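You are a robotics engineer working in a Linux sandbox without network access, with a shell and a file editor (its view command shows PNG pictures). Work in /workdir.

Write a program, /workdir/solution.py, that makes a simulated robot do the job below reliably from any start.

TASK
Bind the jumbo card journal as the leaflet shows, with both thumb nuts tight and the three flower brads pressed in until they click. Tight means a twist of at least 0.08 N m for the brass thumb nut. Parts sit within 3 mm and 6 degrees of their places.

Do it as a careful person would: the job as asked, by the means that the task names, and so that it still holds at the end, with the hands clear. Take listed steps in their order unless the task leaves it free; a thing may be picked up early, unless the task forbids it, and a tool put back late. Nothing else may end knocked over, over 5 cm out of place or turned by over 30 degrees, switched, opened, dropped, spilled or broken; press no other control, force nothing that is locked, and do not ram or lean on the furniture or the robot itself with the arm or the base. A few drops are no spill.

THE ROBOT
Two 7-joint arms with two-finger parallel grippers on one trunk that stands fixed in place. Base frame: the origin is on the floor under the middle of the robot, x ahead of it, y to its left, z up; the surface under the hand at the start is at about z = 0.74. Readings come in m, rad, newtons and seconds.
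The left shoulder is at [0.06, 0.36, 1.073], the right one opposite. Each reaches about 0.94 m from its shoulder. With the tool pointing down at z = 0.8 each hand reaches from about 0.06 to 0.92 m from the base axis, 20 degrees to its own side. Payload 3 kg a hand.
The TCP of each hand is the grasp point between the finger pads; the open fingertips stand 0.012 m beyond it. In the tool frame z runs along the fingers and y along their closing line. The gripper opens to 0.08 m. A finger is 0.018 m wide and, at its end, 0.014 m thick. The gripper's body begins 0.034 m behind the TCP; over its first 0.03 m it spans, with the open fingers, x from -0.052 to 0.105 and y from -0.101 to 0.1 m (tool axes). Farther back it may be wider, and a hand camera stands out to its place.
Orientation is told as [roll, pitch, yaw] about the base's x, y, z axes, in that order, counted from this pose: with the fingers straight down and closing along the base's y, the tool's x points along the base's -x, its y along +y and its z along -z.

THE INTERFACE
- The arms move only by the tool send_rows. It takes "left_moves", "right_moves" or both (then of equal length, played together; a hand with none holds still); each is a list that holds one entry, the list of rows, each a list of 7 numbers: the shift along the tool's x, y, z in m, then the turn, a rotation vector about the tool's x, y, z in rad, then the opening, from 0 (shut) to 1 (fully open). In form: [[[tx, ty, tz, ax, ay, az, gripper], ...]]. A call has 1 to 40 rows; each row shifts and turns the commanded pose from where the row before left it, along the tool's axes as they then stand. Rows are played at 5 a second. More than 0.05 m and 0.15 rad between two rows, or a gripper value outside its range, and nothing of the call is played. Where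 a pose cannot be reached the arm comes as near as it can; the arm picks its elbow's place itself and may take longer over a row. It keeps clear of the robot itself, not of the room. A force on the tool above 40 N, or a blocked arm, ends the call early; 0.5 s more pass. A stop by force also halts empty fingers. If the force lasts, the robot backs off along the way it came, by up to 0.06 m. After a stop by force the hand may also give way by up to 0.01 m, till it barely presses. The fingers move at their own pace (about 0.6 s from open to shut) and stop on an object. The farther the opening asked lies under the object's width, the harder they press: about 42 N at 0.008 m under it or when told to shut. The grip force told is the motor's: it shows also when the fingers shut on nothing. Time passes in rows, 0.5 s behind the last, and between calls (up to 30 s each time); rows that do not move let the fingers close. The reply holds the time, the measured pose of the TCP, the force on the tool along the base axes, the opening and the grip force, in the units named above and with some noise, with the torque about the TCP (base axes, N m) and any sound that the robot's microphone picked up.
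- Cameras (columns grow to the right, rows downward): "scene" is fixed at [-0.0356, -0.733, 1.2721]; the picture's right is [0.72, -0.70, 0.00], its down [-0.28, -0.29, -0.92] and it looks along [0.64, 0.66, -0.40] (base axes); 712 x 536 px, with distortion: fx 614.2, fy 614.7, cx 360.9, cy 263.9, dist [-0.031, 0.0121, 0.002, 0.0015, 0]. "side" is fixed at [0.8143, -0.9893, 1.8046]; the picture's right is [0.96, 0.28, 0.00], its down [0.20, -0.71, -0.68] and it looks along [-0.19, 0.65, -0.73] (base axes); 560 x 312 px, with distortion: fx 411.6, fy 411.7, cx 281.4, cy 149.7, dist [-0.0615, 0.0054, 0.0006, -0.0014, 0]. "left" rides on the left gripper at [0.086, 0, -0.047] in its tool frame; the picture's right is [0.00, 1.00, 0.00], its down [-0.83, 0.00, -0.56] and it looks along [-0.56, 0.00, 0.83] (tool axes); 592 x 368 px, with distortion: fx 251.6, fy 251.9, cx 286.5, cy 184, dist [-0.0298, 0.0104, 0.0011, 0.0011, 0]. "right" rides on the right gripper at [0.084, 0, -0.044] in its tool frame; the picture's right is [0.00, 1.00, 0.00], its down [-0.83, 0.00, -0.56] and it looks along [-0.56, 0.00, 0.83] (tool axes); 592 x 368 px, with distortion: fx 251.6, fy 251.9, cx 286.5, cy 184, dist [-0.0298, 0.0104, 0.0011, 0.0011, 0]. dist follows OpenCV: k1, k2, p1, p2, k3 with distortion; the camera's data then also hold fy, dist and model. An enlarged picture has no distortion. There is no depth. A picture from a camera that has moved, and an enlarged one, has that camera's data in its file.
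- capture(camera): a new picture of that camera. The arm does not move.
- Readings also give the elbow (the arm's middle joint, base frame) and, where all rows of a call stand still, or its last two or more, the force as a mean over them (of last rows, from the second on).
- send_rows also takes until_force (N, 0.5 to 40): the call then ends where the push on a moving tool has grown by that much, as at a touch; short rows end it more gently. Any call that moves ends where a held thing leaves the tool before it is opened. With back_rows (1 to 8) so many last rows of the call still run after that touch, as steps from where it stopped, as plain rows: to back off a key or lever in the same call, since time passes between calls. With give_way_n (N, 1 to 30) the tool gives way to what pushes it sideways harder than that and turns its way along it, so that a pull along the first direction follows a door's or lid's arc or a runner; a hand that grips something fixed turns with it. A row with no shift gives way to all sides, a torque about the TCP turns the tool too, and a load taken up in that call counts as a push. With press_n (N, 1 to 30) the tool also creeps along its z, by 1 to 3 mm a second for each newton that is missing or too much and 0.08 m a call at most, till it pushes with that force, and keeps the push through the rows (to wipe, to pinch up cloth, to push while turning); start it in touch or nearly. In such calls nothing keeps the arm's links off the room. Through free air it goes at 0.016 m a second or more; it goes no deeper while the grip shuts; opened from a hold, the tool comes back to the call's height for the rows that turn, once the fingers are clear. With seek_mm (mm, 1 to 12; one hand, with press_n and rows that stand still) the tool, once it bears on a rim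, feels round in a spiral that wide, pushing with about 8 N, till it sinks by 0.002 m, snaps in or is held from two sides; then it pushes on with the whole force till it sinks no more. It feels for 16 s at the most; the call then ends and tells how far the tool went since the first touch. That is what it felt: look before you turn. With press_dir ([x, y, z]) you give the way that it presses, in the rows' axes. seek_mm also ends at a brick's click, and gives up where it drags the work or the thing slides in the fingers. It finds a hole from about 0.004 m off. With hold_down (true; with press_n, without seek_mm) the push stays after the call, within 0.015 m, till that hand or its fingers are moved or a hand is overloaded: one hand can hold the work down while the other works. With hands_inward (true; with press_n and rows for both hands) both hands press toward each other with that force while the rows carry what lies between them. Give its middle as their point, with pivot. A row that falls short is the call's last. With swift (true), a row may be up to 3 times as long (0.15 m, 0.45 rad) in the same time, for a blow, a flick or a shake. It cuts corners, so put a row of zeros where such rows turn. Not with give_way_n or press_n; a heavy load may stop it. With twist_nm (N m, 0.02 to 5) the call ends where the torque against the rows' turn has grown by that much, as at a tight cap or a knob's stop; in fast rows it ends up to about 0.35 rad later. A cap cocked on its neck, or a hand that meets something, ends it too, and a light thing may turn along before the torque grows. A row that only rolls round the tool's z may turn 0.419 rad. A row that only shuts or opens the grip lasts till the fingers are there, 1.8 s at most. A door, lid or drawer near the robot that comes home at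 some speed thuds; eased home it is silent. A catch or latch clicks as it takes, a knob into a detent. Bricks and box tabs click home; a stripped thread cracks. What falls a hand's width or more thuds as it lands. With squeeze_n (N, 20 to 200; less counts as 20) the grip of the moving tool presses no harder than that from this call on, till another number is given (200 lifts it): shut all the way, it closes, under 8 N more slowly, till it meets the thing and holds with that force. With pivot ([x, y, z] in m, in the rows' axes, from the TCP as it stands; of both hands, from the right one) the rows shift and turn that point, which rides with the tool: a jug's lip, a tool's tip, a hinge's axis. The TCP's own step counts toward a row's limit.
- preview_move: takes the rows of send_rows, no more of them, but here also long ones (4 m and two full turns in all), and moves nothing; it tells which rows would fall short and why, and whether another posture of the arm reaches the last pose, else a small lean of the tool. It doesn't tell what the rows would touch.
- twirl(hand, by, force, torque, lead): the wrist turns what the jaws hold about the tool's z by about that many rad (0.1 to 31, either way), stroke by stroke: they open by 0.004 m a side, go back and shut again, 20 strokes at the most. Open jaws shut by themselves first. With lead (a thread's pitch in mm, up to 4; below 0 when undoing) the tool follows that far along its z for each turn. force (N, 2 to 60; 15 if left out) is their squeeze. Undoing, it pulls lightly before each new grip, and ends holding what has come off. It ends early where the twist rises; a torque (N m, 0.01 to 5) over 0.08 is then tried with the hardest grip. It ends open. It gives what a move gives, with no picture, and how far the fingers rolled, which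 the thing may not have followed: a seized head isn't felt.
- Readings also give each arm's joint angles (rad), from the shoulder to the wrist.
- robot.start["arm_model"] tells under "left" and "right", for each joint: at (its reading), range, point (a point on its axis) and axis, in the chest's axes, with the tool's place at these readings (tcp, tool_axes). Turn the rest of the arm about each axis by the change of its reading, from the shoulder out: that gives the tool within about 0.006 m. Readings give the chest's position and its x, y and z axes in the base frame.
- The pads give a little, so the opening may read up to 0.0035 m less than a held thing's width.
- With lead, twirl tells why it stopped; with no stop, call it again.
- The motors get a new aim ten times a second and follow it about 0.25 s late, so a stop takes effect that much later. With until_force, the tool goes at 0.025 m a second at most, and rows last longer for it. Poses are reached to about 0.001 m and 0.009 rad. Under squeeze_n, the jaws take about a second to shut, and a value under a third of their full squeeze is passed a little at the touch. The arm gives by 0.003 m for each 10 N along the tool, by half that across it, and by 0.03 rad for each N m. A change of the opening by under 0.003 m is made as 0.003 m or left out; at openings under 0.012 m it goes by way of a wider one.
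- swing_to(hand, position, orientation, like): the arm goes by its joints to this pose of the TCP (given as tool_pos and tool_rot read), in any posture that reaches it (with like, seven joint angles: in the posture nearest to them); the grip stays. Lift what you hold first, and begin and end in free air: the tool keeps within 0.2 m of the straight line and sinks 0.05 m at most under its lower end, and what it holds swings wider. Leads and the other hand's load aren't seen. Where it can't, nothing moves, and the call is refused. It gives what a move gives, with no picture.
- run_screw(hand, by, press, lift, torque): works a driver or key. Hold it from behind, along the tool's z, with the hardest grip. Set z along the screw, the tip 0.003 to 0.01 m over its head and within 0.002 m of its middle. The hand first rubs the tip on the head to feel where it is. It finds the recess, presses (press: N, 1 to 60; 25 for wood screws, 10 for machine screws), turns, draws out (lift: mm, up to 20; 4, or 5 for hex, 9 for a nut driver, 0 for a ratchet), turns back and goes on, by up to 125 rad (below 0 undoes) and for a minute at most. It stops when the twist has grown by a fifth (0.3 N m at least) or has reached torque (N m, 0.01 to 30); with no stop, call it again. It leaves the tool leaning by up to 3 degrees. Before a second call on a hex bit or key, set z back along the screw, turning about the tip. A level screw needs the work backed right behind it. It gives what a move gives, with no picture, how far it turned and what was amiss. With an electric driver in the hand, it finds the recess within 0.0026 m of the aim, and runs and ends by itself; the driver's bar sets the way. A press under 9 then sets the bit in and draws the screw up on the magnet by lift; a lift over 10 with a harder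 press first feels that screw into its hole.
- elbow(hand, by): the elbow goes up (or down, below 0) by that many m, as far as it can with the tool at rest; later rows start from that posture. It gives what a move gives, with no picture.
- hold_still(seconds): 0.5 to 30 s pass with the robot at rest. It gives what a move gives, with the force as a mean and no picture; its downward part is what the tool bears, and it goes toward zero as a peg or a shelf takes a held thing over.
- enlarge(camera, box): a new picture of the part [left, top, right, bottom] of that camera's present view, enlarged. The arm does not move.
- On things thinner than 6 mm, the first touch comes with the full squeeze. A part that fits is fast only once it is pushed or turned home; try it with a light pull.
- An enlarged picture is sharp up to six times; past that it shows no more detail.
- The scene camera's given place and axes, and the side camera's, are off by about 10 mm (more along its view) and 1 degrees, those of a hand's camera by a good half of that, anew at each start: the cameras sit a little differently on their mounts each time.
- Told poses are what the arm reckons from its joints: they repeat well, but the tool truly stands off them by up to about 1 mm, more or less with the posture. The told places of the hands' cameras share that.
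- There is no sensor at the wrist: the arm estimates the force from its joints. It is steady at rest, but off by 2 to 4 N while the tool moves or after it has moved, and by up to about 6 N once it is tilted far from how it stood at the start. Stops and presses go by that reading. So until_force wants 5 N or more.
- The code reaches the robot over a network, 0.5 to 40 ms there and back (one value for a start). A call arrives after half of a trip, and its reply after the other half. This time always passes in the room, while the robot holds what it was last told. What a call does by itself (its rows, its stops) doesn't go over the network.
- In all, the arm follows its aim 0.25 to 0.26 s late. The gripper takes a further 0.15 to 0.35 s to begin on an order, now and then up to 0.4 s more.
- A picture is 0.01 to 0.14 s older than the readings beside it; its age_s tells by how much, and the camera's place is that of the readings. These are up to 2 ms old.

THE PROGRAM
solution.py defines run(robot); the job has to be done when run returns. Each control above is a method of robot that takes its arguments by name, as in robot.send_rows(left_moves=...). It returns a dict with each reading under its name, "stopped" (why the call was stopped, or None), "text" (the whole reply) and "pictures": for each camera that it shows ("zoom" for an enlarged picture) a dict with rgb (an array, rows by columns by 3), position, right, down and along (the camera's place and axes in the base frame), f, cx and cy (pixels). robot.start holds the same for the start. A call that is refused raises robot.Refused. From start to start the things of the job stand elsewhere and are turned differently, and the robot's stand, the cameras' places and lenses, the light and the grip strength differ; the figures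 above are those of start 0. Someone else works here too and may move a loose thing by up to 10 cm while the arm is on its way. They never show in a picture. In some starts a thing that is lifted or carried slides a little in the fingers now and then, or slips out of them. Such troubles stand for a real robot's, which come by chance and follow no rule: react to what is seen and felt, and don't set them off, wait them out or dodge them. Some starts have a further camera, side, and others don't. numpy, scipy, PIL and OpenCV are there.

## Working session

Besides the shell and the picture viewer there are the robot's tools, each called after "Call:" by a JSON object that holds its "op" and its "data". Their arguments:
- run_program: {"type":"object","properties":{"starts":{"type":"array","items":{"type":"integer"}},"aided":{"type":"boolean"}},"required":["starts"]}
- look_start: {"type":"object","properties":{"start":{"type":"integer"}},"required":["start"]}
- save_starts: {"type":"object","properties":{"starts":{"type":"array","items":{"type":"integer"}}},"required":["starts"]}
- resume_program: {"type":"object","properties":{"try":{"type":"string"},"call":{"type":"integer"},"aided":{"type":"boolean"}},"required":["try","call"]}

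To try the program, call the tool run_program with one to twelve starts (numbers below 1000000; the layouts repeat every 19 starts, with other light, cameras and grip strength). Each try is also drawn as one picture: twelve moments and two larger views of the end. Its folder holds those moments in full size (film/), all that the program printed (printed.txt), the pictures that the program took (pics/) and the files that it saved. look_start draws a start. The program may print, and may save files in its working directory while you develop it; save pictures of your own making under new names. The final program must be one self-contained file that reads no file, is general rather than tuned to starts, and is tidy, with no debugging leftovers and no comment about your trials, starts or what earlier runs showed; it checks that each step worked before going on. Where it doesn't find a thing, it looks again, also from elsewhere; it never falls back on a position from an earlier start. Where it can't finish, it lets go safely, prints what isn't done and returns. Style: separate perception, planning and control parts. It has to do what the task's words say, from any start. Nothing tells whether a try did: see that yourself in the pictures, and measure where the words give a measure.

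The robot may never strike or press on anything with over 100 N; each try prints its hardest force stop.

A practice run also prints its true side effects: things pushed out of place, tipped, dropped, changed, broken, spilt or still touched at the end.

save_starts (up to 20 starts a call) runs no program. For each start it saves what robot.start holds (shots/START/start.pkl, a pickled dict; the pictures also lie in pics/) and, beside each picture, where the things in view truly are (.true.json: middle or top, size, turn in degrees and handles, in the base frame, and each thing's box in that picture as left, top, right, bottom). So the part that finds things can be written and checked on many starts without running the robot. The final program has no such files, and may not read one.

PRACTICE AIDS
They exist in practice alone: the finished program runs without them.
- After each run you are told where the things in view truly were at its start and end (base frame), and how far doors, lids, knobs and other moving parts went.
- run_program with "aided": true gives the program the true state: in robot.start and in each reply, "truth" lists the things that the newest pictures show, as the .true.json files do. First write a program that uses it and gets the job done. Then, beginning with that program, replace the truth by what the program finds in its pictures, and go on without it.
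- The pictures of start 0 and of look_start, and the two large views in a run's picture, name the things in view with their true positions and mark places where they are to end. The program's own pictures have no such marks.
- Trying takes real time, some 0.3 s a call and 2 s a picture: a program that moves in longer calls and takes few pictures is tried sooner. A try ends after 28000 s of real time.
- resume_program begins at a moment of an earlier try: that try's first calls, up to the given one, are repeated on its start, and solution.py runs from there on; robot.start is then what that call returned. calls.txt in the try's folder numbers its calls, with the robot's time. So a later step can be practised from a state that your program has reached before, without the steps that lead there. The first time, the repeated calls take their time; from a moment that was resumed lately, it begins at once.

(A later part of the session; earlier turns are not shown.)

Call:
{"op": "run_program", "data": {"starts": [282,283,284,285,286,287,288,289,290,291,292,293]}}

```text
start 282: the program ran to its end; ended at 1449 s after 1137 calls; force stops 0; side effects: none; picture: runs/040_start282/film.png
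truly, at the start (base frame, m): brown spacer bead middle [0.821, 0.19, 0.754], turned -41.0 degrees; brown spacer bead middle [0.499, 0.125, 0.744], turned 88.0 degrees; green fern page middle [0.557, 0.292, 0.754], turned 18.0 degrees; white spacer bead middle [0.685, -0.064, 0.754], turned -90.0 degrees; white spacer bead middle [0.554, 0.041, 0.747], turned 92.0 degrees; pink aster page middle [0.847, 0.457, 0.755], turned 16.0 degrees; brown spacer bead middle [0.86, -0.244, 0.754], turned -166.0 degrees; brown spacer bead middle [0.554, 0.184, 0.747], turned 88.0 degrees; yellow daisy page middle [0.637, 0.486, 0.755], turned 7.0 degrees; white spacer bead middle [0.861, 0.09, 0.754], turned 157.0 degrees; white spacer bead middle [0.518, -0.012, 0.744], turned -85.0 degrees; blue finch page middle [0.787, 0.265, 0.755], turned -90.0 degrees; brown spacer bead middle [0.635, -0.261, 0.744], turned -49.0 degrees; brown spacer bead middle [0.624, 0.168, 0.754], turned 63.0 degrees; front cover middle [0.787, -0.03, 0.764], turned -90.0 degrees; brass thumb nut middle [0.806, -0.164, 0.757], turned 141.0 degrees
truly, at the end (base frame, m): brown spacer bead middle [0.751, 0.162, 0.757], turned 62.0 degrees; brown spacer bead middle [0.752, 0.162, 0.778], turned 144.0 degrees; green fern page middle [0.714, 0.12, 0.767], turned -91.0 degrees; white spacer bead middle [0.752, 0.162, 0.767], turned -40.0 degrees; white spacer bead middle [0.68, 0.163, 0.788], turned -27.0 degrees; pink aster page middle [0.715, 0.12, 0.777], turned -91.0 degrees; brown spacer bead middle [0.752, 0.162, 0.799], turned -80.0 degrees; brown spacer bead middle [0.68, 0.163, 0.799], turned 21.0 degrees; yellow daisy page middle [0.715, 0.121, 0.787], turned -91.0 degrees; white spacer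 bead middle [0.752, 0.162, 0.788], turned -70.0 degrees; white spacer bead middle [0.679, 0.163, 0.767], turned -26.0 degrees; blue finch page middle [0.716, 0.121, 0.798], turned -91.0 degrees; brown spacer bead middle [0.68, 0.163, 0.778], turned -94.0 degrees; brown spacer bead middle [0.679, 0.163, 0.757], turned 29.0 degrees; front cover middle [0.715, 0.12, 0.809], turned -90.0 degrees; brass thumb nut middle [0.751, 0.162, 0.814], turned -174.0 degrees
brown bead: it sits unclearly in the fingers.
The journal is bound: both nuts are tight and the three brads have clicked.

start 283: the program ran to its end; ended at 1233 s after 988 calls; force stops 0; side effects: none; picture: runs/040_start283/film.png
truly, at the start (base frame, m): brown spacer bead middle [0.802, 0.022, 0.754], turned 3.0 degrees; brown spacer bead middle [0.529, 0.033, 0.754], turned 163.0 degrees; green fern page middle [0.543, 0.213, 0.755], turned -84.0 degrees; white spacer bead middle [0.632, -0.067, 0.754], turned 149.0 degrees; white spacer bead middle [0.603, -0.276, 0.754], turned 133.0 degrees; pink aster page middle [0.746, 0.322, 0.755], turned 171.0 degrees; brown spacer bead middle [0.673, -0.212, 0.754], turned -36.0 degrees; brown spacer bead middle [0.475, 0.024, 0.744], turned -130.0 degrees; yellow daisy page middle [0.524, 0.369, 0.755], turned 46.0 degrees; white spacer bead middle [0.763, -0.02, 0.754], turned 65.0 degrees; white spacer bead middle [0.517, -0.105, 0.754], turned 176.0 degrees; blue finch page middle [0.737, 0.165, 0.755], turned -90.0 degrees; brown spacer bead middle [0.579, -0.232, 0.754], turned 35.0 degrees; brown spacer bead middle [0.452, -0.017, 0.744], turned 79.0 degrees; front cover middle [0.737, -0.13, 0.764], turned -90.0 degrees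; brass thumb nut middle [0.631, -0.208, 0.757], turned -1.0 degrees
truly, at the end (base frame, m): brown spacer bead middle [0.63, 0.063, 0.799], turned 170.0 degrees; brown spacer bead middle [0.701, 0.062, 0.757], turned 117.0 degrees; green fern page middle [0.665, 0.02, 0.767], turned -90.0 degrees; white spacer bead middle [0.63, 0.063, 0.767], turned -166.0 degrees; white spacer bead middle [0.63, 0.063, 0.788], turned 133.0 degrees; pink aster page middle [0.665, 0.02, 0.777], turned -91.0 degrees; brown spacer bead middle [0.63, 0.062, 0.778], turned -52.0 degrees; brown spacer bead middle [0.629, 0.062, 0.757], turned -86.0 degrees; yellow daisy page middle [0.665, 0.02, 0.787], turned -90.0 degrees; white spacer bead middle [0.702, 0.062, 0.767], turned 95.0 degrees; white spacer bead middle [0.702, 0.062, 0.788], turned -111.0 degrees; blue finch page middle [0.665, 0.02, 0.798], turned -91.0 degrees; brown spacer bead middle [0.702, 0.063, 0.799], turned 52.0 degrees; brown spacer bead middle [0.701, 0.062, 0.778], turned 137.0 degrees; front cover middle [0.665, 0.021, 0.809], turned -90.0 degrees; brass thumb nut middle [0.701, 0.062, 0.814], turned -39.0 degrees
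The journal is bound: both nuts are tight and the three brads have clicked.

start 284: the program ran to its end; ended at 1356 s after 1039 calls; force stops 0; side effects: none; picture: runs/040_start284/film.png
truly, at the start (base frame, m): brown spacer bead middle [0.839, -0.104, 0.754], turned -83.0 degrees; brown spacer bead middle [0.603, -0.217, 0.754], turned -3.0 degrees; green fern page middle [0.643, 0.115, 0.755], turned -90.0 degrees; white spacer bead middle [0.81, -0.041, 0.754], turned -38.0 degrees; white spacer bead middle [0.599, -0.043, 0.754], turned -48.0 degrees; pink aster page middle [0.823, 0.282, 0.755], turned -164.0 degrees; brown spacer bead middle [0.824, -0.373, 0.754], turned 53.0 degrees; brown spacer bead middle [0.555, 0.183, 0.744], turned 125.0 degrees; yellow daisy page middle [0.59, 0.314, 0.755], turned -90.0 degrees; white spacer bead middle [0.702, -0.202, 0.754], turned -2.0 degrees; white spacer bead middle [0.457, -0.168, 0.744], turned -125.0 degrees; blue finch page middle [0.787, 0.115, 0.755], turned -90.0 degrees; brown spacer bead middle [0.627, -0.28, 0.754], turned -104.0 degrees; brown spacer bead middle [0.516, -0.185, 0.744], turned -63.0 degrees; front cover middle [0.787, -0.18, 0.764], turned -90.0 degrees; brass thumb nut middle [0.706, -0.275, 0.757], turned 172.0 degrees
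truly, at the end (base frame, m): brown spacer bead middle [0.751, 0.013, 0.778], turned -20.0 degrees; brown spacer bead middle [0.679, 0.013, 0.757], turned -38.0 degrees; green fern page middle [0.716, -0.029, 0.767], turned -90.0 degrees; white spacer bead middle [0.68, 0.013, 0.767], turned -8.0 degrees; white spacer bead middle [0.751, 0.013, 0.767], turned 12.0 degrees; pink aster page middle [0.715, -0.029, 0.777], turned -90.0 degrees; brown spacer bead middle [0.68, 0.014, 0.799], turned 38.0 degrees; brown spacer bead middle [0.751, 0.014, 0.757], turned 94.0 degrees; yellow daisy page middle [0.716, -0.029, 0.787], turned -90.0 degrees; white spacer bead middle [0.752, 0.014, 0.788], turned 6.0 degrees; white spacer bead middle [0.68, 0.014, 0.788], turned -50.0 degrees; blue finch page middle [0.716, -0.028, 0.798], turned -90.0 degrees; brown spacer bead middle [0.752, 0.014, 0.799], turned -103.0 degrees; brown spacer bead middle [0.679, 0.013, 0.778], turned -7.0 degrees; front cover middle [0.715, -0.029, 0.809], turned -90.0 degrees; brass thumb nut middle [0.751, 0.013, 0.814], turned 142.0 degrees
The journal is bound: both nuts are tight and the three brads have clicked.

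start 285: the program ran to its end; ended at 1319 s after 1149 calls; force stops 0; side effects: none; picture: runs/040_start285/film.png
truly, at the start (base frame, m): brown spacer bead middle [0.685, -0.13, 0.754], turned -90.0 degrees; brown spacer bead middle [0.57, -0.091, 0.754], turned -130.0 degrees; green fern page middle [0.549, 0.11, 0.753], turned -78.0 degrees; white spacer bead middle [0.685, -0.214, 0.754], turned -90.0 degrees; white spacer bead middle [0.605, -0.029, 0.754], turned -178.0 degrees; pink aster page middle [0.787, 0.25, 0.755], turned -90.0 degrees; brown spacer bead middle [0.871, -0.413, 0.744], turned 63.0 degrees; brown spacer bead middle [0.523, -0.102, 0.744], turned 71.0 degrees; yellow daisy page middle [0.572, 0.282, 0.755], turned 83.0 degrees; white spacer bead middle [0.685, -0.172, 0.754], turned -90.0 degrees; white spacer bead middle [0.467, -0.058, 0.744], turned -45.0 degrees; blue finch page middle [0.787, 0.115, 0.755], turned -90.0 degrees; brown spacer bead middle [0.464, -0.167, 0.744], turned 93.0 degrees; brown spacer bead middle [0.487, -0.24, 0.744], turned 51.0 degrees; front cover middle [0.787, -0.18, 0.764], turned -90.0 degrees; brass thumb nut middle [0.813, -0.364, 0.757], turned 95.0 degrees
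truly, at the end (base frame, m): brown spacer bead middle [0.752, 0.012, 0.757], turned -130.0 degrees; brown spacer bead middle [0.68, 0.012, 0.757], turned -69.0 degrees; green fern page middle [0.715, -0.03, 0.767], turned -90.0 degrees; white spacer bead middle [0.751, 0.012, 0.788], turned -128.0 degrees; white spacer bead middle [0.751, 0.013, 0.767], turned -117.0 degrees; pink aster page middle [0.716, -0.03, 0.777], turned -90.0 degrees; brown spacer bead middle [0.68, 0.013, 0.799], turned 98.0 degrees; brown spacer bead middle [0.751, 0.012, 0.778], turned 130.0 degrees; yellow daisy page middle [0.715, -0.03, 0.787], turned -90.0 degrees; white spacer bead middle [0.679, 0.012, 0.767], turned -125.0 degrees; white spacer bead middle [0.68, 0.012, 0.788], turned 15.0 degrees; blue finch page middle [0.716, -0.029, 0.798], turned -90.0 degrees; brown spacer bead middle [0.68, 0.012, 0.778], turned 175.0 degrees; brown spacer bead middle [0.751, 0.012, 0.799], turned 20.0 degrees; front cover middle [0.715, -0.03, 0.809], turned -90.0 degrees; brass thumb nut middle [0.751, 0.013, 0.814], turned 62.0 degrees
The journal is bound: both nuts are tight and the three brads have clicked.

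start 286: the program ran to its end; ended at 1264 s after 1056 calls; force stops 0; side effects: none; picture: runs/040_start286/film.png
truly, at the start (base frame, m): brown spacer bead middle [0.748, -0.236, 0.754], turned 104.0 degrees; brown spacer bead middle [0.602, -0.236, 0.744], turned -122.0 degrees; green fern page middle [0.612, 0.035, 0.755], turned 174.0 degrees; white spacer bead middle [0.716, -0.267, 0.754], turned -15.0 degrees; white spacer bead middle [0.616, -0.172, 0.754], turned -163.0 degrees; pink aster page middle [0.832, 0.244, 0.755], turned 12.0 degrees; brown spacer bead middle [0.77, -0.438, 0.754], turned 116.0 degrees; brown spacer bead middle [0.477, -0.198, 0.744], turned 144.0 degrees; yellow daisy page middle [0.638, 0.211, 0.755], turned -130.0 degrees; white spacer bead middle [0.725, 0.003, 0.754], turned -82.0 degrees; white spacer bead middle [0.567, -0.403, 0.744], turned 168.0 degrees; blue finch page middle [0.837, 0.065, 0.755], turned -90.0 degrees; brown spacer bead middle [0.521, -0.032, 0.744], turned -17.0 degrees; brown spacer bead middle [0.675, -0.117, 0.754], turned -157.0 degrees; front cover middle [0.837, -0.23, 0.764], turned -90.0 degrees; brass thumb nut middle [0.723, -0.462, 0.75], turned -1.0 degrees
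truly, at the end (base frame, m): brown spacer bead middle [0.73, -0.036, 0.757], turned 98.0 degrees; brown spacer bead middle [0.73, -0.036, 0.778], turned -86.0 degrees; green fern page middle [0.765, -0.079, 0.767], turned -90.0 degrees; white spacer bead middle [0.801, -0.037, 0.788], turned -40.0 degrees; white spacer bead middle [0.729, -0.036, 0.767], turned 166.0 degrees; pink aster page middle [0.765, -0.08, 0.777], turned -91.0 degrees; brown spacer bead middle [0.73, -0.037, 0.799], turned 95.0 degrees; brown spacer bead middle [0.801, -0.037, 0.799], turned 113.0 degrees; yellow daisy page middle [0.765, -0.079, 0.787], turned -91.0 degrees; white spacer bead middle [0.801, -0.037, 0.767], turned -159.0 degrees; blue finch page middle [0.765, -0.079, 0.798], turned -90.0 degrees; brown spacer bead middle [0.801, -0.038, 0.778], turned -83.0 degrees; brown spacer bead middle [0.801, -0.037, 0.757], turned -142.0 degrees; front cover middle [0.765, -0.08, 0.809], turned -90.0 degrees; brass thumb nut middle [0.729, -0.037, 0.814], turned -127.0 degrees; brass thumb nut middle [0.801, -0.037, 0.814], turned -172.0 degrees
The journal is bound: both nuts are tight and the three brads have clicked.

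start 287: the program ran to its end; ended at 1481 s after 1186 calls; force stops 0; side effects: none; picture: runs/040_start287/film.png
truly, at the start (base frame, m): brown spacer bead middle [0.857, -0.034, 0.754], turned -53.0 degrees; brown spacer bead middle [0.513, -0.395, 0.744], turned 79.0 degrees; green fern page middle [0.478, -0.174, 0.745], turned -152.0 degrees; white spacer bead middle [0.685, -0.264, 0.754], turned -90.0 degrees; white spacer bead middle [0.658, -0.407, 0.754], turned -8.0 degrees; pink aster page middle [0.801, 0.228, 0.755], turned -104.0 degrees; brown spacer bead middle [0.684, -0.356, 0.754], turned -73.0 degrees; brown spacer bead middle [0.552, -0.402, 0.744], turned 140.0 degrees; yellow daisy page middle [0.613, 0.219, 0.755], turned -157.0 degrees; white spacer bead middle [0.828, -0.088, 0.754], turned -33.0 degrees; white spacer bead middle [0.521, 0.095, 0.744], turned 110.0 degrees; blue finch page middle [0.794, 0.082, 0.755], turned -179.0 degrees; brown spacer bead middle [0.61, -0.298, 0.754], turned 170.0 degrees; brown spacer bead middle [0.606, -0.056, 0.754], turned 96.0 degrees; front cover middle [0.787, -0.23, 0.764], turned -90.0 degrees; brass thumb nut middle [0.818, -0.419, 0.757], turned -9.0 degrees
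truly, at the end (base frame, m): brown spacer bead middle [0.751, -0.037, 0.778], turned 99.0 degrees; green fern page middle [0.715, -0.079, 0.767], turned -90.0 degrees; white spacer bead middle [0.751, -0.037, 0.767], turned -106.0 degrees; white spacer bead middle [0.679, -0.037, 0.788], turned -40.0 degrees; pink aster page middle [0.715, -0.079, 0.777], turned -90.0 degrees; brown spacer bead middle [0.679, -0.037, 0.778], turned -84.0 degrees; yellow daisy page middle [0.715, -0.079, 0.787], turned -90.0 degrees; white spacer bead middle [0.679, -0.037, 0.767], turned 142.0 degrees; white spacer bead middle [0.751, -0.037, 0.788], turned 53.0 degrees; blue finch page middle [0.715, -0.079, 0.798], turned -90.0 degrees; brown spacer bead middle [0.679, -0.038, 0.757], turned 145.0 degrees; brown spacer bead middle [0.751, -0.038, 0.757], turned 54.0 degrees; front cover middle [0.714, -0.08, 0.809], turned -90.0 degrees; brass thumb nut middle [0.679, -0.037, 0.814], turned -27.0 degrees; brass thumb nut middle [0.751, -0.037, 0.814], turned 99.0 degrees; flower brad middle [0.673, -0.066, 0.806], turned -109.0 degrees
white bead: it no longer lies where it was seen.
white bead: the fingers met something beside it.
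brad: it slipped out of the fingers.
The journal is bound: both nuts are tight and the three brads have clicked.

start 288: the program ran to its end; ended at 1299 s after 1038 calls; force stops 0; side effects: none; picture: runs/040_start288/film.png
truly, at the start (base frame, m): brown spacer bead middle [0.681, 0.1, 0.754], turned 103.0 degrees; brown spacer bead middle [0.527, -0.1, 0.744], turned -166.0 degrees; green fern page middle [0.558, 0.155, 0.754], turned 15.0 degrees; white spacer bead middle [0.805, -0.093, 0.754], turned 94.0 degrees; white spacer bead middle [0.395, -0.337, 0.744], turned 141.0 degrees; pink aster page middle [0.873, 0.321, 0.754], turned -146.0 degrees; brown spacer bead middle [0.702, -0.334, 0.754], turned 176.0 degrees; brown spacer bead middle [0.493, -0.012, 0.744], turned -180.0 degrees; yellow daisy page middle [0.609, 0.327, 0.755], turned 26.0 degrees; white spacer bead middle [0.881, -0.083, 0.744], turned -154.0 degrees; white spacer bead middle [0.627, -0.184, 0.754], turned 85.0 degrees; blue finch page middle [0.787, 0.115, 0.755], turned -90.0 degrees; brown spacer bead middle [0.451, -0.352, 0.744], turned -21.0 degrees; brown spacer bead middle [0.424, -0.073, 0.744], turned -2.0 degrees; front cover middle [0.787, -0.18, 0.764], turned -90.0 degrees; brass thumb nut middle [0.819, -0.357, 0.757], turned -21.0 degrees
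truly, at the end (base frame, m): brown spacer bead middle [0.751, 0.012, 0.757], turned 148.0 degrees; brown spacer bead middle [0.751, 0.012, 0.778], turned -102.0 degrees; green fern page middle [0.715, -0.03, 0.767], turned -90.0 degrees; white spacer bead middle [0.751, 0.013, 0.767], turned 109.0 degrees; white spacer bead middle [0.751, 0.012, 0.788], turned 122.0 degrees; pink aster page middle [0.715, -0.03, 0.777], turned -89.0 degrees; brown spacer bead middle [0.751, 0.012, 0.799], turned 160.0 degrees; brown spacer bead middle [0.679, 0.012, 0.757], turned -119.0 degrees; yellow daisy page middle [0.715, -0.03, 0.787], turned -91.0 degrees; white spacer bead middle [0.68, 0.012, 0.788], turned 126.0 degrees; white spacer bead middle [0.679, 0.013, 0.767], turned 54.0 degrees; blue finch page middle [0.716, -0.029, 0.798], turned -90.0 degrees; brown spacer bead middle [0.679, 0.012, 0.799], turned -36.0 degrees; brown spacer bead middle [0.68, 0.012, 0.778], turned 56.0 degrees; front cover middle [0.714, -0.031, 0.809], turned -90.0 degrees; brass thumb nut middle [0.751, 0.013, 0.814], turned -46.0 degrees
The journal is bound: both nuts are tight and the three brads have clicked.

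start 289: the program ran to its end; ended at 1219 s after 987 calls; force stops 0; side effects: none; picture: runs/040_start289/film.png
truly, at the start (base frame, m): brown spacer bead middle [0.625, -0.087, 0.754], turned 163.0 degrees; brown spacer bead middle [0.458, -0.025, 0.744], turned 156.0 degrees; green fern page middle [0.538, 0.163, 0.755], turned -88.0 degrees; white spacer bead middle [0.779, 0.002, 0.754], turned 61.0 degrees; white spacer bead middle [0.547, 0.014, 0.754], turned 99.0 degrees; pink aster page middle [0.783, 0.358, 0.755], turned 130.0 degrees; brown spacer bead middle [0.707, -0.346, 0.754], turned 179.0 degrees; brown spacer bead middle [0.504, -0.068, 0.744], turned -57.0 degrees; yellow daisy page middle [0.524, 0.359, 0.755], turned 93.0 degrees; white spacer bead middle [0.63, -0.157, 0.754], turned -166.0 degrees; white spacer bead middle [0.499, -0.183, 0.744], turned -156.0 degrees; blue finch page middle [0.737, 0.165, 0.755], turned -90.0 degrees; brown spacer bead middle [0.531, -0.336, 0.754], turned 155.0 degrees; brown spacer bead middle [0.481, -0.273, 0.744], turned 143.0 degrees; front cover middle [0.737, -0.13, 0.764], turned -90.0 degrees; brass thumb nut middle [0.653, -0.247, 0.757], turned 89.0 degrees
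truly, at the end (base frame, m): brown spacer bead middle [0.702, 0.062, 0.757], turned -146.0 degrees; green fern page middle [0.665, 0.02, 0.767], turned -91.0 degrees; white spacer bead middle [0.63, 0.063, 0.767], turned 107.0 degrees; white spacer bead middle [0.701, 0.062, 0.767], turned 143.0 degrees; pink aster page middle [0.665, 0.02, 0.777], turned -91.0 degrees; brown spacer bead middle [0.701, 0.062, 0.799], turned 163.0 degrees; yellow daisy page middle [0.665, 0.021, 0.787], turned -90.0 degrees; white spacer bead middle [0.701, 0.062, 0.788], turned 141.0 degrees; white spacer bead middle [0.63, 0.063, 0.788], turned -127.0 degrees; blue finch page middle [0.666, 0.021, 0.798], turned -90.0 degrees; brown spacer bead middle [0.63, 0.063, 0.799], turned 158.0 degrees; brown spacer bead middle [0.63, 0.063, 0.778], turned 127.0 degrees; front cover middle [0.665, 0.02, 0.809], turned -90.0 degrees; brass thumb nut middle [0.701, 0.063, 0.814], turned 51.0 degrees; brass thumb nut middle [0.629, 0.063, 0.814], turned 22.0 degrees; flower brad middle [0.624, -0.016, 0.806], turned 98.0 degrees
The journal is bound: both nuts are tight and the three brads have clicked.

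start 290: the program ran to its end; ended at 1417 s after 1149 calls; force stops 0; side effects: none; picture: runs/040_start290/film.png
truly, at the start (base frame, m): brown spacer bead middle [0.666, -0.033, 0.754], turned -76.0 degrees; brown spacer bead middle [0.658, -0.248, 0.754], turned -148.0 degrees; green fern page middle [0.643, 0.215, 0.755], turned -90.0 degrees; white spacer bead middle [0.817, 0.016, 0.754], turned -121.0 degrees; white spacer bead middle [0.585, -0.028, 0.754], turned -103.0 degrees; pink aster page middle [0.798, 0.383, 0.755], turned -131.0 degrees; brown spacer bead middle [0.693, -0.237, 0.754], turned -17.0 degrees; brown spacer bead middle [0.441, -0.064, 0.744], turned 122.0 degrees; yellow daisy page middle [0.612, 0.432, 0.755], turned -33.0 degrees; white spacer bead middle [0.853, 0.057, 0.754], turned 101.0 degrees; white spacer bead middle [0.585, -0.13, 0.754], turned -23.0 degrees; blue finch page middle [0.787, 0.215, 0.755], turned -90.0 degrees; brown spacer bead middle [0.503, -0.06, 0.744], turned -114.0 degrees; brown spacer bead middle [0.533, 0.015, 0.744], turned 126.0 degrees; front cover middle [0.787, -0.08, 0.764], turned -90.0 degrees; brass thumb nut middle [0.752, -0.264, 0.757], turned -112.0 degrees
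truly, at the end (base frame, m): brown spacer bead middle [0.751, 0.113, 0.757], turned -34.0 degrees; green fern page middle [0.714, 0.07, 0.767], turned -90.0 degrees; white spacer bead middle [0.679, 0.113, 0.767], turned -97.0 degrees; white spacer bead middle [0.751, 0.113, 0.767], turned -54.0 degrees; pink aster page middle [0.715, 0.071, 0.777], turned -90.0 degrees; brown spacer bead middle [0.751, 0.113, 0.799], turned -40.0 degrees; brown spacer bead middle [0.679, 0.113, 0.778], turned -164.0 degrees; yellow daisy page middle [0.715, 0.07, 0.787], turned -90.0 degrees; white spacer bead middle [0.679, 0.113, 0.788], turned -94.0 degrees; white spacer bead middle [0.751, 0.113, 0.788], turned 37.0 degrees; blue finch page middle [0.715, 0.07, 0.798], turned -90.0 degrees; brown spacer bead middle [0.751, 0.113, 0.778], turned -50.0 degrees; brown spacer bead middle [0.679, 0.113, 0.757], turned -174.0 degrees; front cover middle [0.716, 0.071, 0.809], turned -91.0 degrees; brass thumb nut middle [0.751, 0.113, 0.814], turned -128.0 degrees; brass thumb nut middle [0.679, 0.113, 0.814], turned 157.0 degrees
brown bead: it slipped out of the fingers.
white bead: it no longer lies where it was seen.
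nut: it slipped out of the fingers.
The journal is bound: both nuts are tight and the three brads have clicked.

start 291: the program ran to its end; ended at 1410 s after 1078 calls; force stops 0; side effects: none; picture: runs/040_start291/film.png
truly, at the start (base frame, m): brown spacer bead middle [0.764, -0.153, 0.754], turned -34.0 degrees; brown spacer bead middle [0.503, -0.159, 0.744], turned -126.0 degrees; green fern page middle [0.593, 0.065, 0.755], turned -90.0 degrees; white spacer bead middle [0.758, -0.09, 0.754], turned -125.0 degrees; white spacer bead middle [0.476, -0.095, 0.744], turned -21.0 degrees; pink aster page middle [0.785, 0.257, 0.755], turned 60.0 degrees; brown spacer bead middle [0.67, -0.341, 0.754], turned 137.0 degrees; brown spacer bead middle [0.383, -0.242, 0.744], turned 25.0 degrees; yellow daisy page middle [0.53, 0.224, 0.755], turned -97.0 degrees; white spacer bead middle [0.773, -0.033, 0.754], turned -112.0 degrees; white spacer bead middle [0.505, -0.405, 0.744], turned 139.0 degrees; blue finch page middle [0.737, 0.065, 0.755], turned -90.0 degrees; brown spacer bead middle [0.44, -0.193, 0.744], turned -31.0 degrees; brown spacer bead middle [0.556, -0.066, 0.754], turned -70.0 degrees; front cover middle [0.737, -0.23, 0.764], turned -90.0 degrees; brass thumb nut middle [0.758, -0.479, 0.747], turned -168.0 degrees
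truly, at the end (base frame, m): brown spacer bead middle [0.701, -0.037, 0.757], turned -67.0 degrees; brown spacer bead middle [0.701, -0.037, 0.778], turned -94.0 degrees; green fern page middle [0.665, -0.079, 0.767], turned -90.0 degrees; white spacer bead middle [0.701, -0.037, 0.767], turned -126.0 degrees; white spacer bead middle [0.629, -0.037, 0.767], turned -67.0 degrees; pink aster page middle [0.665, -0.08, 0.777], turned -90.0 degrees; brown spacer bead middle [0.701, -0.038, 0.799], turned 122.0 degrees; brown spacer bead middle [0.63, -0.037, 0.799], turned -5.0 degrees; yellow daisy page middle [0.665, -0.08, 0.787], turned -90.0 degrees; white spacer bead middle [0.63, -0.038, 0.788], turned -141.0 degrees; white spacer bead middle [0.701, -0.038, 0.788], turned 173.0 degrees; blue finch page middle [0.666, -0.079, 0.798], turned -90.0 degrees; brown spacer bead middle [0.629, -0.038, 0.778], turned -81.0 degrees; brown spacer bead middle [0.629, -0.037, 0.757], turned -117.0 degrees; front cover middle [0.666, -0.08, 0.809], turned -90.0 degrees; brass thumb nut middle [0.63, -0.037, 0.814], turned 159.0 degrees
The journal is bound: both nuts are tight and the three brads have clicked.

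start 292: the program ran to its end; ended at 1623 s after 1152 calls; force stops 0; side effects: none; picture: runs/040_start292/film.png
truly, at the start (base frame, m): brown spacer bead middle [0.813, -0.111, 0.754], turned 55.0 degrees; brown spacer bead middle [0.446, -0.404, 0.744], turned 1.0 degrees; green fern page middle [0.631, 0.06, 0.755], turned -173.0 degrees; white spacer bead middle [0.833, -0.044, 0.754], turned 92.0 degrees; white spacer bead middle [0.397, -0.3, 0.744], turned -142.0 degrees; pink aster page middle [0.856, 0.235, 0.755], turned -150.0 degrees; brown spacer bead middle [0.83, -0.314, 0.754], turned -15.0 degrees; brown spacer bead middle [0.554, -0.082, 0.744], turned -40.0 degrees; yellow daisy page middle [0.578, 0.244, 0.755], turned 21.0 degrees; white spacer bead middle [0.854, -0.126, 0.754], turned 20.0 degrees; white spacer bead middle [0.494, 0.031, 0.744], turned -130.0 degrees; blue finch page middle [0.787, 0.065, 0.755], turned -90.0 degrees; brown spacer bead middle [0.568, -0.463, 0.744], turned 136.0 degrees; brown spacer bead middle [0.477, -0.04, 0.744], turned -163.0 degrees; front cover middle [0.787, -0.23, 0.764], turned -90.0 degrees; brass thumb nut middle [0.876, -0.369, 0.749], turned 165.0 degrees
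truly, at the end (base frame, m): brown spacer bead middle [0.68, -0.037, 0.799], turned -83.0 degrees; brown spacer bead middle [0.68, -0.037, 0.778], turned 9.0 degrees; green fern page middle [0.716, -0.079, 0.767], turned -90.0 degrees; white spacer bead middle [0.752, -0.036, 0.767], turned 38.0 degrees; white spacer bead middle [0.752, -0.036, 0.788], turned -157.0 degrees; pink aster page middle [0.716, -0.079, 0.777], turned -90.0 degrees; brown spacer bead middle [0.752, -0.037, 0.799], turned -35.0 degrees; brown spacer bead middle [0.68, -0.037, 0.757], turned -8.0 degrees; yellow daisy page middle [0.716, -0.079, 0.787], turned -90.0 degrees; white spacer bead middle [0.68, -0.037, 0.788], turned 35.0 degrees; white spacer bead middle [0.679, -0.037, 0.767], turned -174.0 degrees; blue finch page middle [0.717, -0.079, 0.798], turned -90.0 degrees; brown spacer bead middle [0.751, -0.036, 0.778], turned 95.0 degrees; brown spacer bead middle [0.752, -0.037, 0.757], turned 144.0 degrees; front cover middle [0.716, -0.08, 0.809], turned -90.0 degrees; brass thumb nut middle [0.752, -0.037, 0.814], turned -39.0 degrees
nut: it slipped out of the fingers.
The journal is bound: both nuts are tight and the three brads have clicked.

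start 293: the program ran to its end; ended at 1270 s after 1049 calls; force stops 0; side effects: none; picture: runs/040_start293/film.png
truly, at the start (base frame, m): brown spacer bead middle [0.802, 0.115, 0.754], turned -134.0 degrees; brown spacer bead middle [0.419, 0.152, 0.744], turned -61.0 degrees; green fern page middle [0.593, 0.265, 0.755], turned -90.0 degrees; white spacer bead middle [0.71, 0.045, 0.754], turned -87.0 degrees; white spacer bead middle [0.419, -0.091, 0.744], turned -10.0 degrees; pink aster page middle [0.784, 0.483, 0.755], turned 141.0 degrees; brown spacer bead middle [0.661, -0.162, 0.754], turned -128.0 degrees; brown spacer bead middle [0.576, 0.119, 0.754], turned 65.0 degrees; yellow daisy page middle [0.522, 0.44, 0.755], turned 47.0 degrees; white spacer bead middle [0.824, 0.058, 0.747], turned 94.0 degrees; white spacer bead middle [0.46, 0.081, 0.744], turned -44.0 degrees; blue finch page middle [0.737, 0.265, 0.755], turned -90.0 degrees; brown spacer bead middle [0.558, -0.058, 0.754], turned -177.0 degrees; brown spacer bead middle [0.43, 0.209, 0.744], turned 46.0 degrees; front cover middle [0.737, -0.03, 0.764], turned -90.0 degrees; brass thumb nut middle [0.727, -0.108, 0.757], turned -86.0 degrees
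truly, at the end (base frame, m): brown spacer bead middle [0.701, 0.162, 0.757], turned -152.0 degrees; brown spacer bead middle [0.701, 0.163, 0.799], turned 25.0 degrees; green fern page middle [0.665, 0.12, 0.767], turned -90.0 degrees; white spacer bead middle [0.701, 0.163, 0.767], turned -13.0 degrees; white spacer bead middle [0.701, 0.163, 0.788], turned 64.0 degrees; pink aster page middle [0.665, 0.12, 0.777], turned -90.0 degrees; brown spacer bead middle [0.63, 0.163, 0.799], turned -160.0 degrees; brown spacer bead middle [0.63, 0.163, 0.757], turned 65.0 degrees; yellow daisy page middle [0.665, 0.121, 0.787], turned -90.0 degrees; white spacer bead middle [0.63, 0.163, 0.788], turned 98.0 degrees; white spacer bead middle [0.63, 0.163, 0.767], turned -105.0 degrees; blue finch page middle [0.665, 0.121, 0.798], turned -90.0 degrees; brown spacer bead middle [0.702, 0.163, 0.778], turned -117.0 degrees; brown spacer bead middle [0.63, 0.163, 0.778], turned 99.0 degrees; front cover middle [0.665, 0.12, 0.809], turned -90.0 degrees; brass thumb nut middle [0.701, 0.163, 0.814], turned -54.0 degrees
brown bead: the fingers met something beside it.
The journal is bound: both nuts are tight and the three brads have clicked.
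```

```bash
cd /workdir; cmp solution.py dev/solution_040.py && echo same_as_040; ls -d runs/040*; for d in runs/040_*; do echo $d swing=$(grep -c swing_to $d/calls.txt) ; done; cat dev/ends.py; dev/py dev/ends.py '040*' 3; ls runs/040_start282 runs/040_start282/film
```

```text
same_as_040
runs/040_start282
runs/040_start283
runs/040_start284
runs/040_start285
runs/040_start286
runs/040_start287
runs/040_start288
runs/040_start289
runs/040_start290
runs/040_start291
runs/040_start292
runs/040_start293
runs/040_start282 swing=0
runs/040_start283 swing=0
runs/040_start284 swing=1
runs/040_start285 swing=0
runs/040_start286 swing=0
runs/040_start287 swing=0
runs/040_start288 swing=1
runs/040_start289 swing=0
runs/040_start290 swing=0
runs/040_start291 swing=1
runs/040_start292 swing=2
runs/040_start293 swing=0
"""montage of the last zoom picture of each try"""
import sys,glob,cv2; from mont import mont
ims=[]
for d in sorted(glob.glob('/workdir/runs/'+sys.argv[1])):
    f=sorted(glob.glob(d+'/pics/*zoom*.png'),key=lambda p:int(p.split('/')[-1].split('_')[0]))[-int(sys.argv[2]) if len(sys.argv)>2 else -1]
    im=cv2.resize(cv2.imread(f),(592,368))[::-1,::-1][:,60:-60].copy(); cv2.putText(im,d.split('start')[-1],(5,22),0,.7,(0,0,255),2); ims.append(im)
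mont(ims,'/workdir/pics/m.png',4)
runs/040_start282:
calls.txt
film
film.png
pics
printed.txt
solution.py

runs/040_start282/film:
00_0s.png
01_51s.png
02_88s.png
03_147s.png
04_237s.png
05_334s.png
06_525s.png
07_686s.png
08_844s.png
09_1041s.png
10_1224s.png
11_1449s.png
```

View /workdir/pics/m.png

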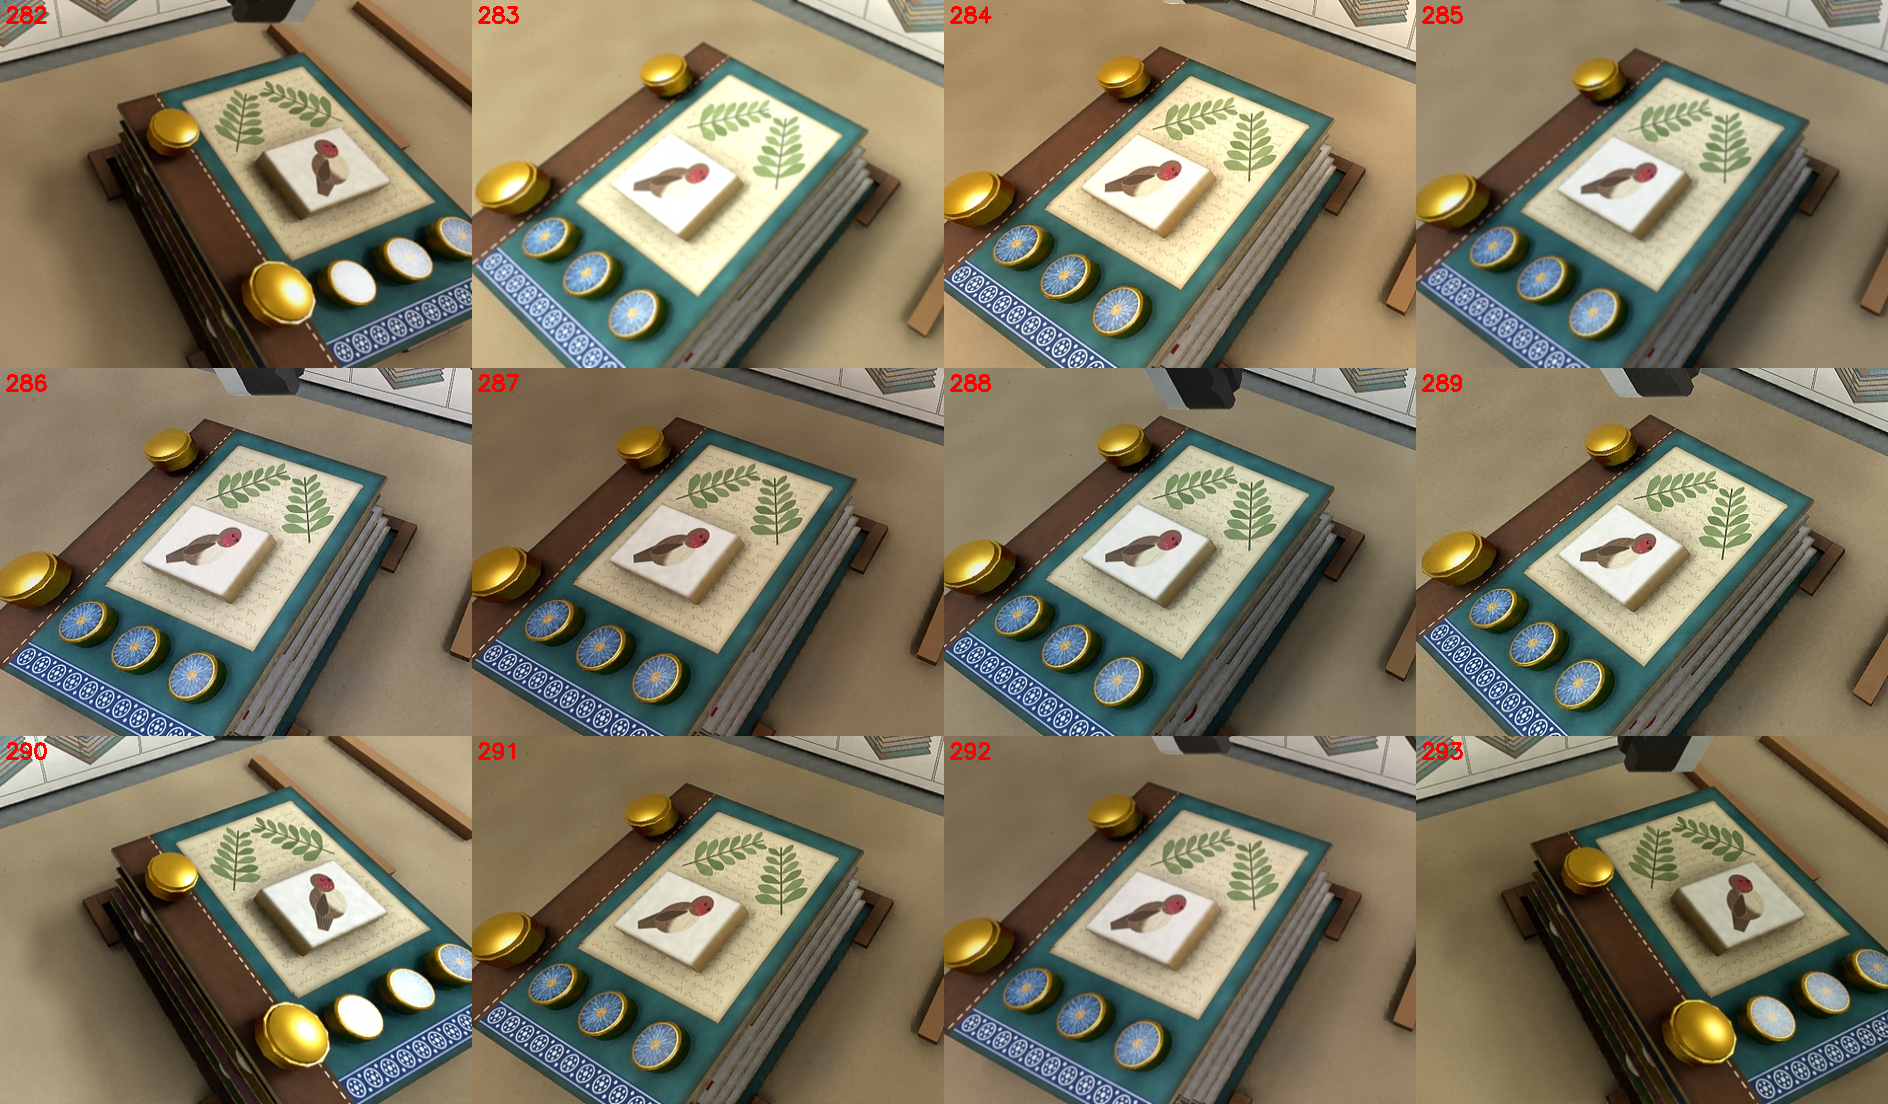

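```bash
cd /workdir; grep -n "class NutTurning" -A75 solution.py | head -130; for d in runs/040_*; do echo $d twirls=$(grep -c twirl $d/calls.txt) $(cmp $d/solution.py solution.py && echo same); done; grep twirl runs/040_start292/calls.txt | head; echo ---; grep -nE "open\(|pickle|truth|imread|imwrite|np\.load|np\.save|import os|TODO|debug|start [0-9]|run [0-9]" solution.py; grep -n "print(" solution.py
```

```text
2080:class NutTurning:
2081-    """Winds a nut that rests on its post down the thread, and twists it tight."""
2082-
2083-    def __init__(self, arms, nut, seat):
2084-        hand = arms.nearest(nut.pose.t)
2085-        if stretch(hand.side, tool_pose(nut.pose.t)) > LONGEST_STRETCH - 5 * MM:
2086-            hand = arms.take(min(arms.hands, key=lambda side: stretch(side, tool_pose(nut.pose.t))))
2087-        self.arms, self.hand, self.nut = arms, hand, nut
2088-        self.end = Pose(t=nut.pose.t).at_height(seat.t[2] + NUT_DROP - THREAD_LENGTH)
2089-
2090-    def grip(self, roll):
2091-        side, middle = self.hand.side, self.nut.pose.t
2092-        yaw = bearing(side, middle) - side * np.pi / 4 + roll
2093-        return leaned_into_reach(side, tool_pose(middle + NUT_GRIP * UP, yaw=yaw), middle)
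2094-
2095-    def way_left(self):
2096-        """How far the nut is seen to be from the end of the thread."""
2097-        self.hand.settle()
2098-        fit = fit_on_seat([self.hand.look(self.nut.pose.t, 0.02)], NUT, self.nut.pose, ())
2099-        if fit.support < FAIR_SUPPORT:
2100-            raise Mishap("it is not seen on its post")
2101-        self.nut.pose = self.end.at_height(fit.pose.t[2])
2102-        return self.nut.pose.t[2] - self.end.t[2]
2103-
2104-    def wind_down(self):
2105-        """Wind the nut until it is seen at the end of the thread, or near there and sinking no more."""
2106-        way = np.inf
2107-        for _ in range(4):
2108-            before, way = way, self.way_left()
2109-            strokes = min(round(way / THREAD_PITCH * 2 * np.pi / NUT_STROKE), 5)
2110-            if strokes < 1 or before - 0.3 * MM < way < HEIGHT_DOUBT:
2111-                break
2112-            self.hand.move(self.grip(NUT_STROKE / 2).raised(-0.2 * MM * strokes), until_force=TOUCH_FORCE)
2113-            for _ in range(strokes):
2114-                self.hand.wind(NUT_STROKE, 2 * NUT.radius)
2115-
2116-    def twist(self, angle, **options):
2117-        self.hand.move(self.grip(np.sign(angle)))
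2118-        reply = self.hand.twirl(by=angle, lead=float(np.sign(angle)) * THREAD_PITCH / MM, **options)
2119-        self.hand.opening = NUT_OPENING
2120-        return reply["stopped"] or ""
2121-
2122-    def tighten(self):
2123-        """Tells whether the nut took the torque at the end of the thread; one that binds before is backed off."""
2124-        self.hand.opening = NUT_OPENING
2125-        self.arms.travel(self.hand, self.grip(NUT_STROKE / 2).raised(APPROACH))
2126-        for torque in NUT_TORQUES:
2127-            self.wind_down()
2128-            if "torque asked" in self.twist(3 * np.pi, torque=torque):
2129-                if self.way_left() < HEIGHT_DOUBT:
2130-                    return True
2131-                self.twist(-3 * np.pi)
2132-                self.hand.open_to(NUT_OPENING)
2133-        return False
2134-
2135-
2136-def press_brad(arms, brad):
2137-    """Press a brad that stands in its hole with the shut fingertips, harder and harder, until it clicks."""
2138-    hand, top = arms.nearest(brad.pose.t), brad.pose.t + (BRAD.half_height + FINGERTIP) * UP
2139-    tool = leaned_into_reach(hand.side, tool_pose(top, yaw=tool_angles(hand.pose)[2]), brad.pose.t)
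2140-    hand.opening = 0.0
2141-    arms.travel(hand, tool.raised(0.01))
2142-    idle, clicks = hand.push, arms.clicks
2143-    for depth in np.arange(6, 32, 2.5) * MM:
2144-        hand.move(tool.raised(-depth), speed=0.015, until_force=HARDEST_PRESS)
2145-        if arms.clicks > clicks or hand.push - idle > HARDEST_PRESS - 3:
2146-            break
2147-    hand.move(tool.at_height(OVER_POSTS_Z), speed=0.06)
2148-
2149-
2150-def straighten_cover(arms, seen, seat):
2151-    """Take the cover by its block and ease it from where it is seen to the middle of the play that its holes leave."""
2152-    def grip(cover):
2153-        tool = tool_pose(cover(COVER.handle.pose.t), yaw=cover.yaw).at_height(seat.t[2] + 0.0145)
2154-        return leaned_into_reach(hand.side, tool, seat.t)
2155-
runs/040_start282 twirls=2 same
runs/040_start283 twirls=2 same
runs/040_start284 twirls=2 same
runs/040_start285 twirls=2 same
runs/040_start286 twirls=2 same
runs/040_start287 twirls=2 same
runs/040_start288 twirls=2 same
runs/040_start289 twirls=2 same
runs/040_start290 twirls=2 same
runs/040_start291 twirls=2 same
runs/040_start292 twirls=2 same
runs/040_start293 twirls=2 same
853 1195.7 s twirl
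1025 1482.0 s twirl
---
2195:            print(f"{transfer.part.kind}: {trouble}.")
2300:        print("The journal is bound: both nuts are tight and the three brads have clicked.")
2303:        print(f"Stopped ({trouble}). Not done: {undone}.")
```

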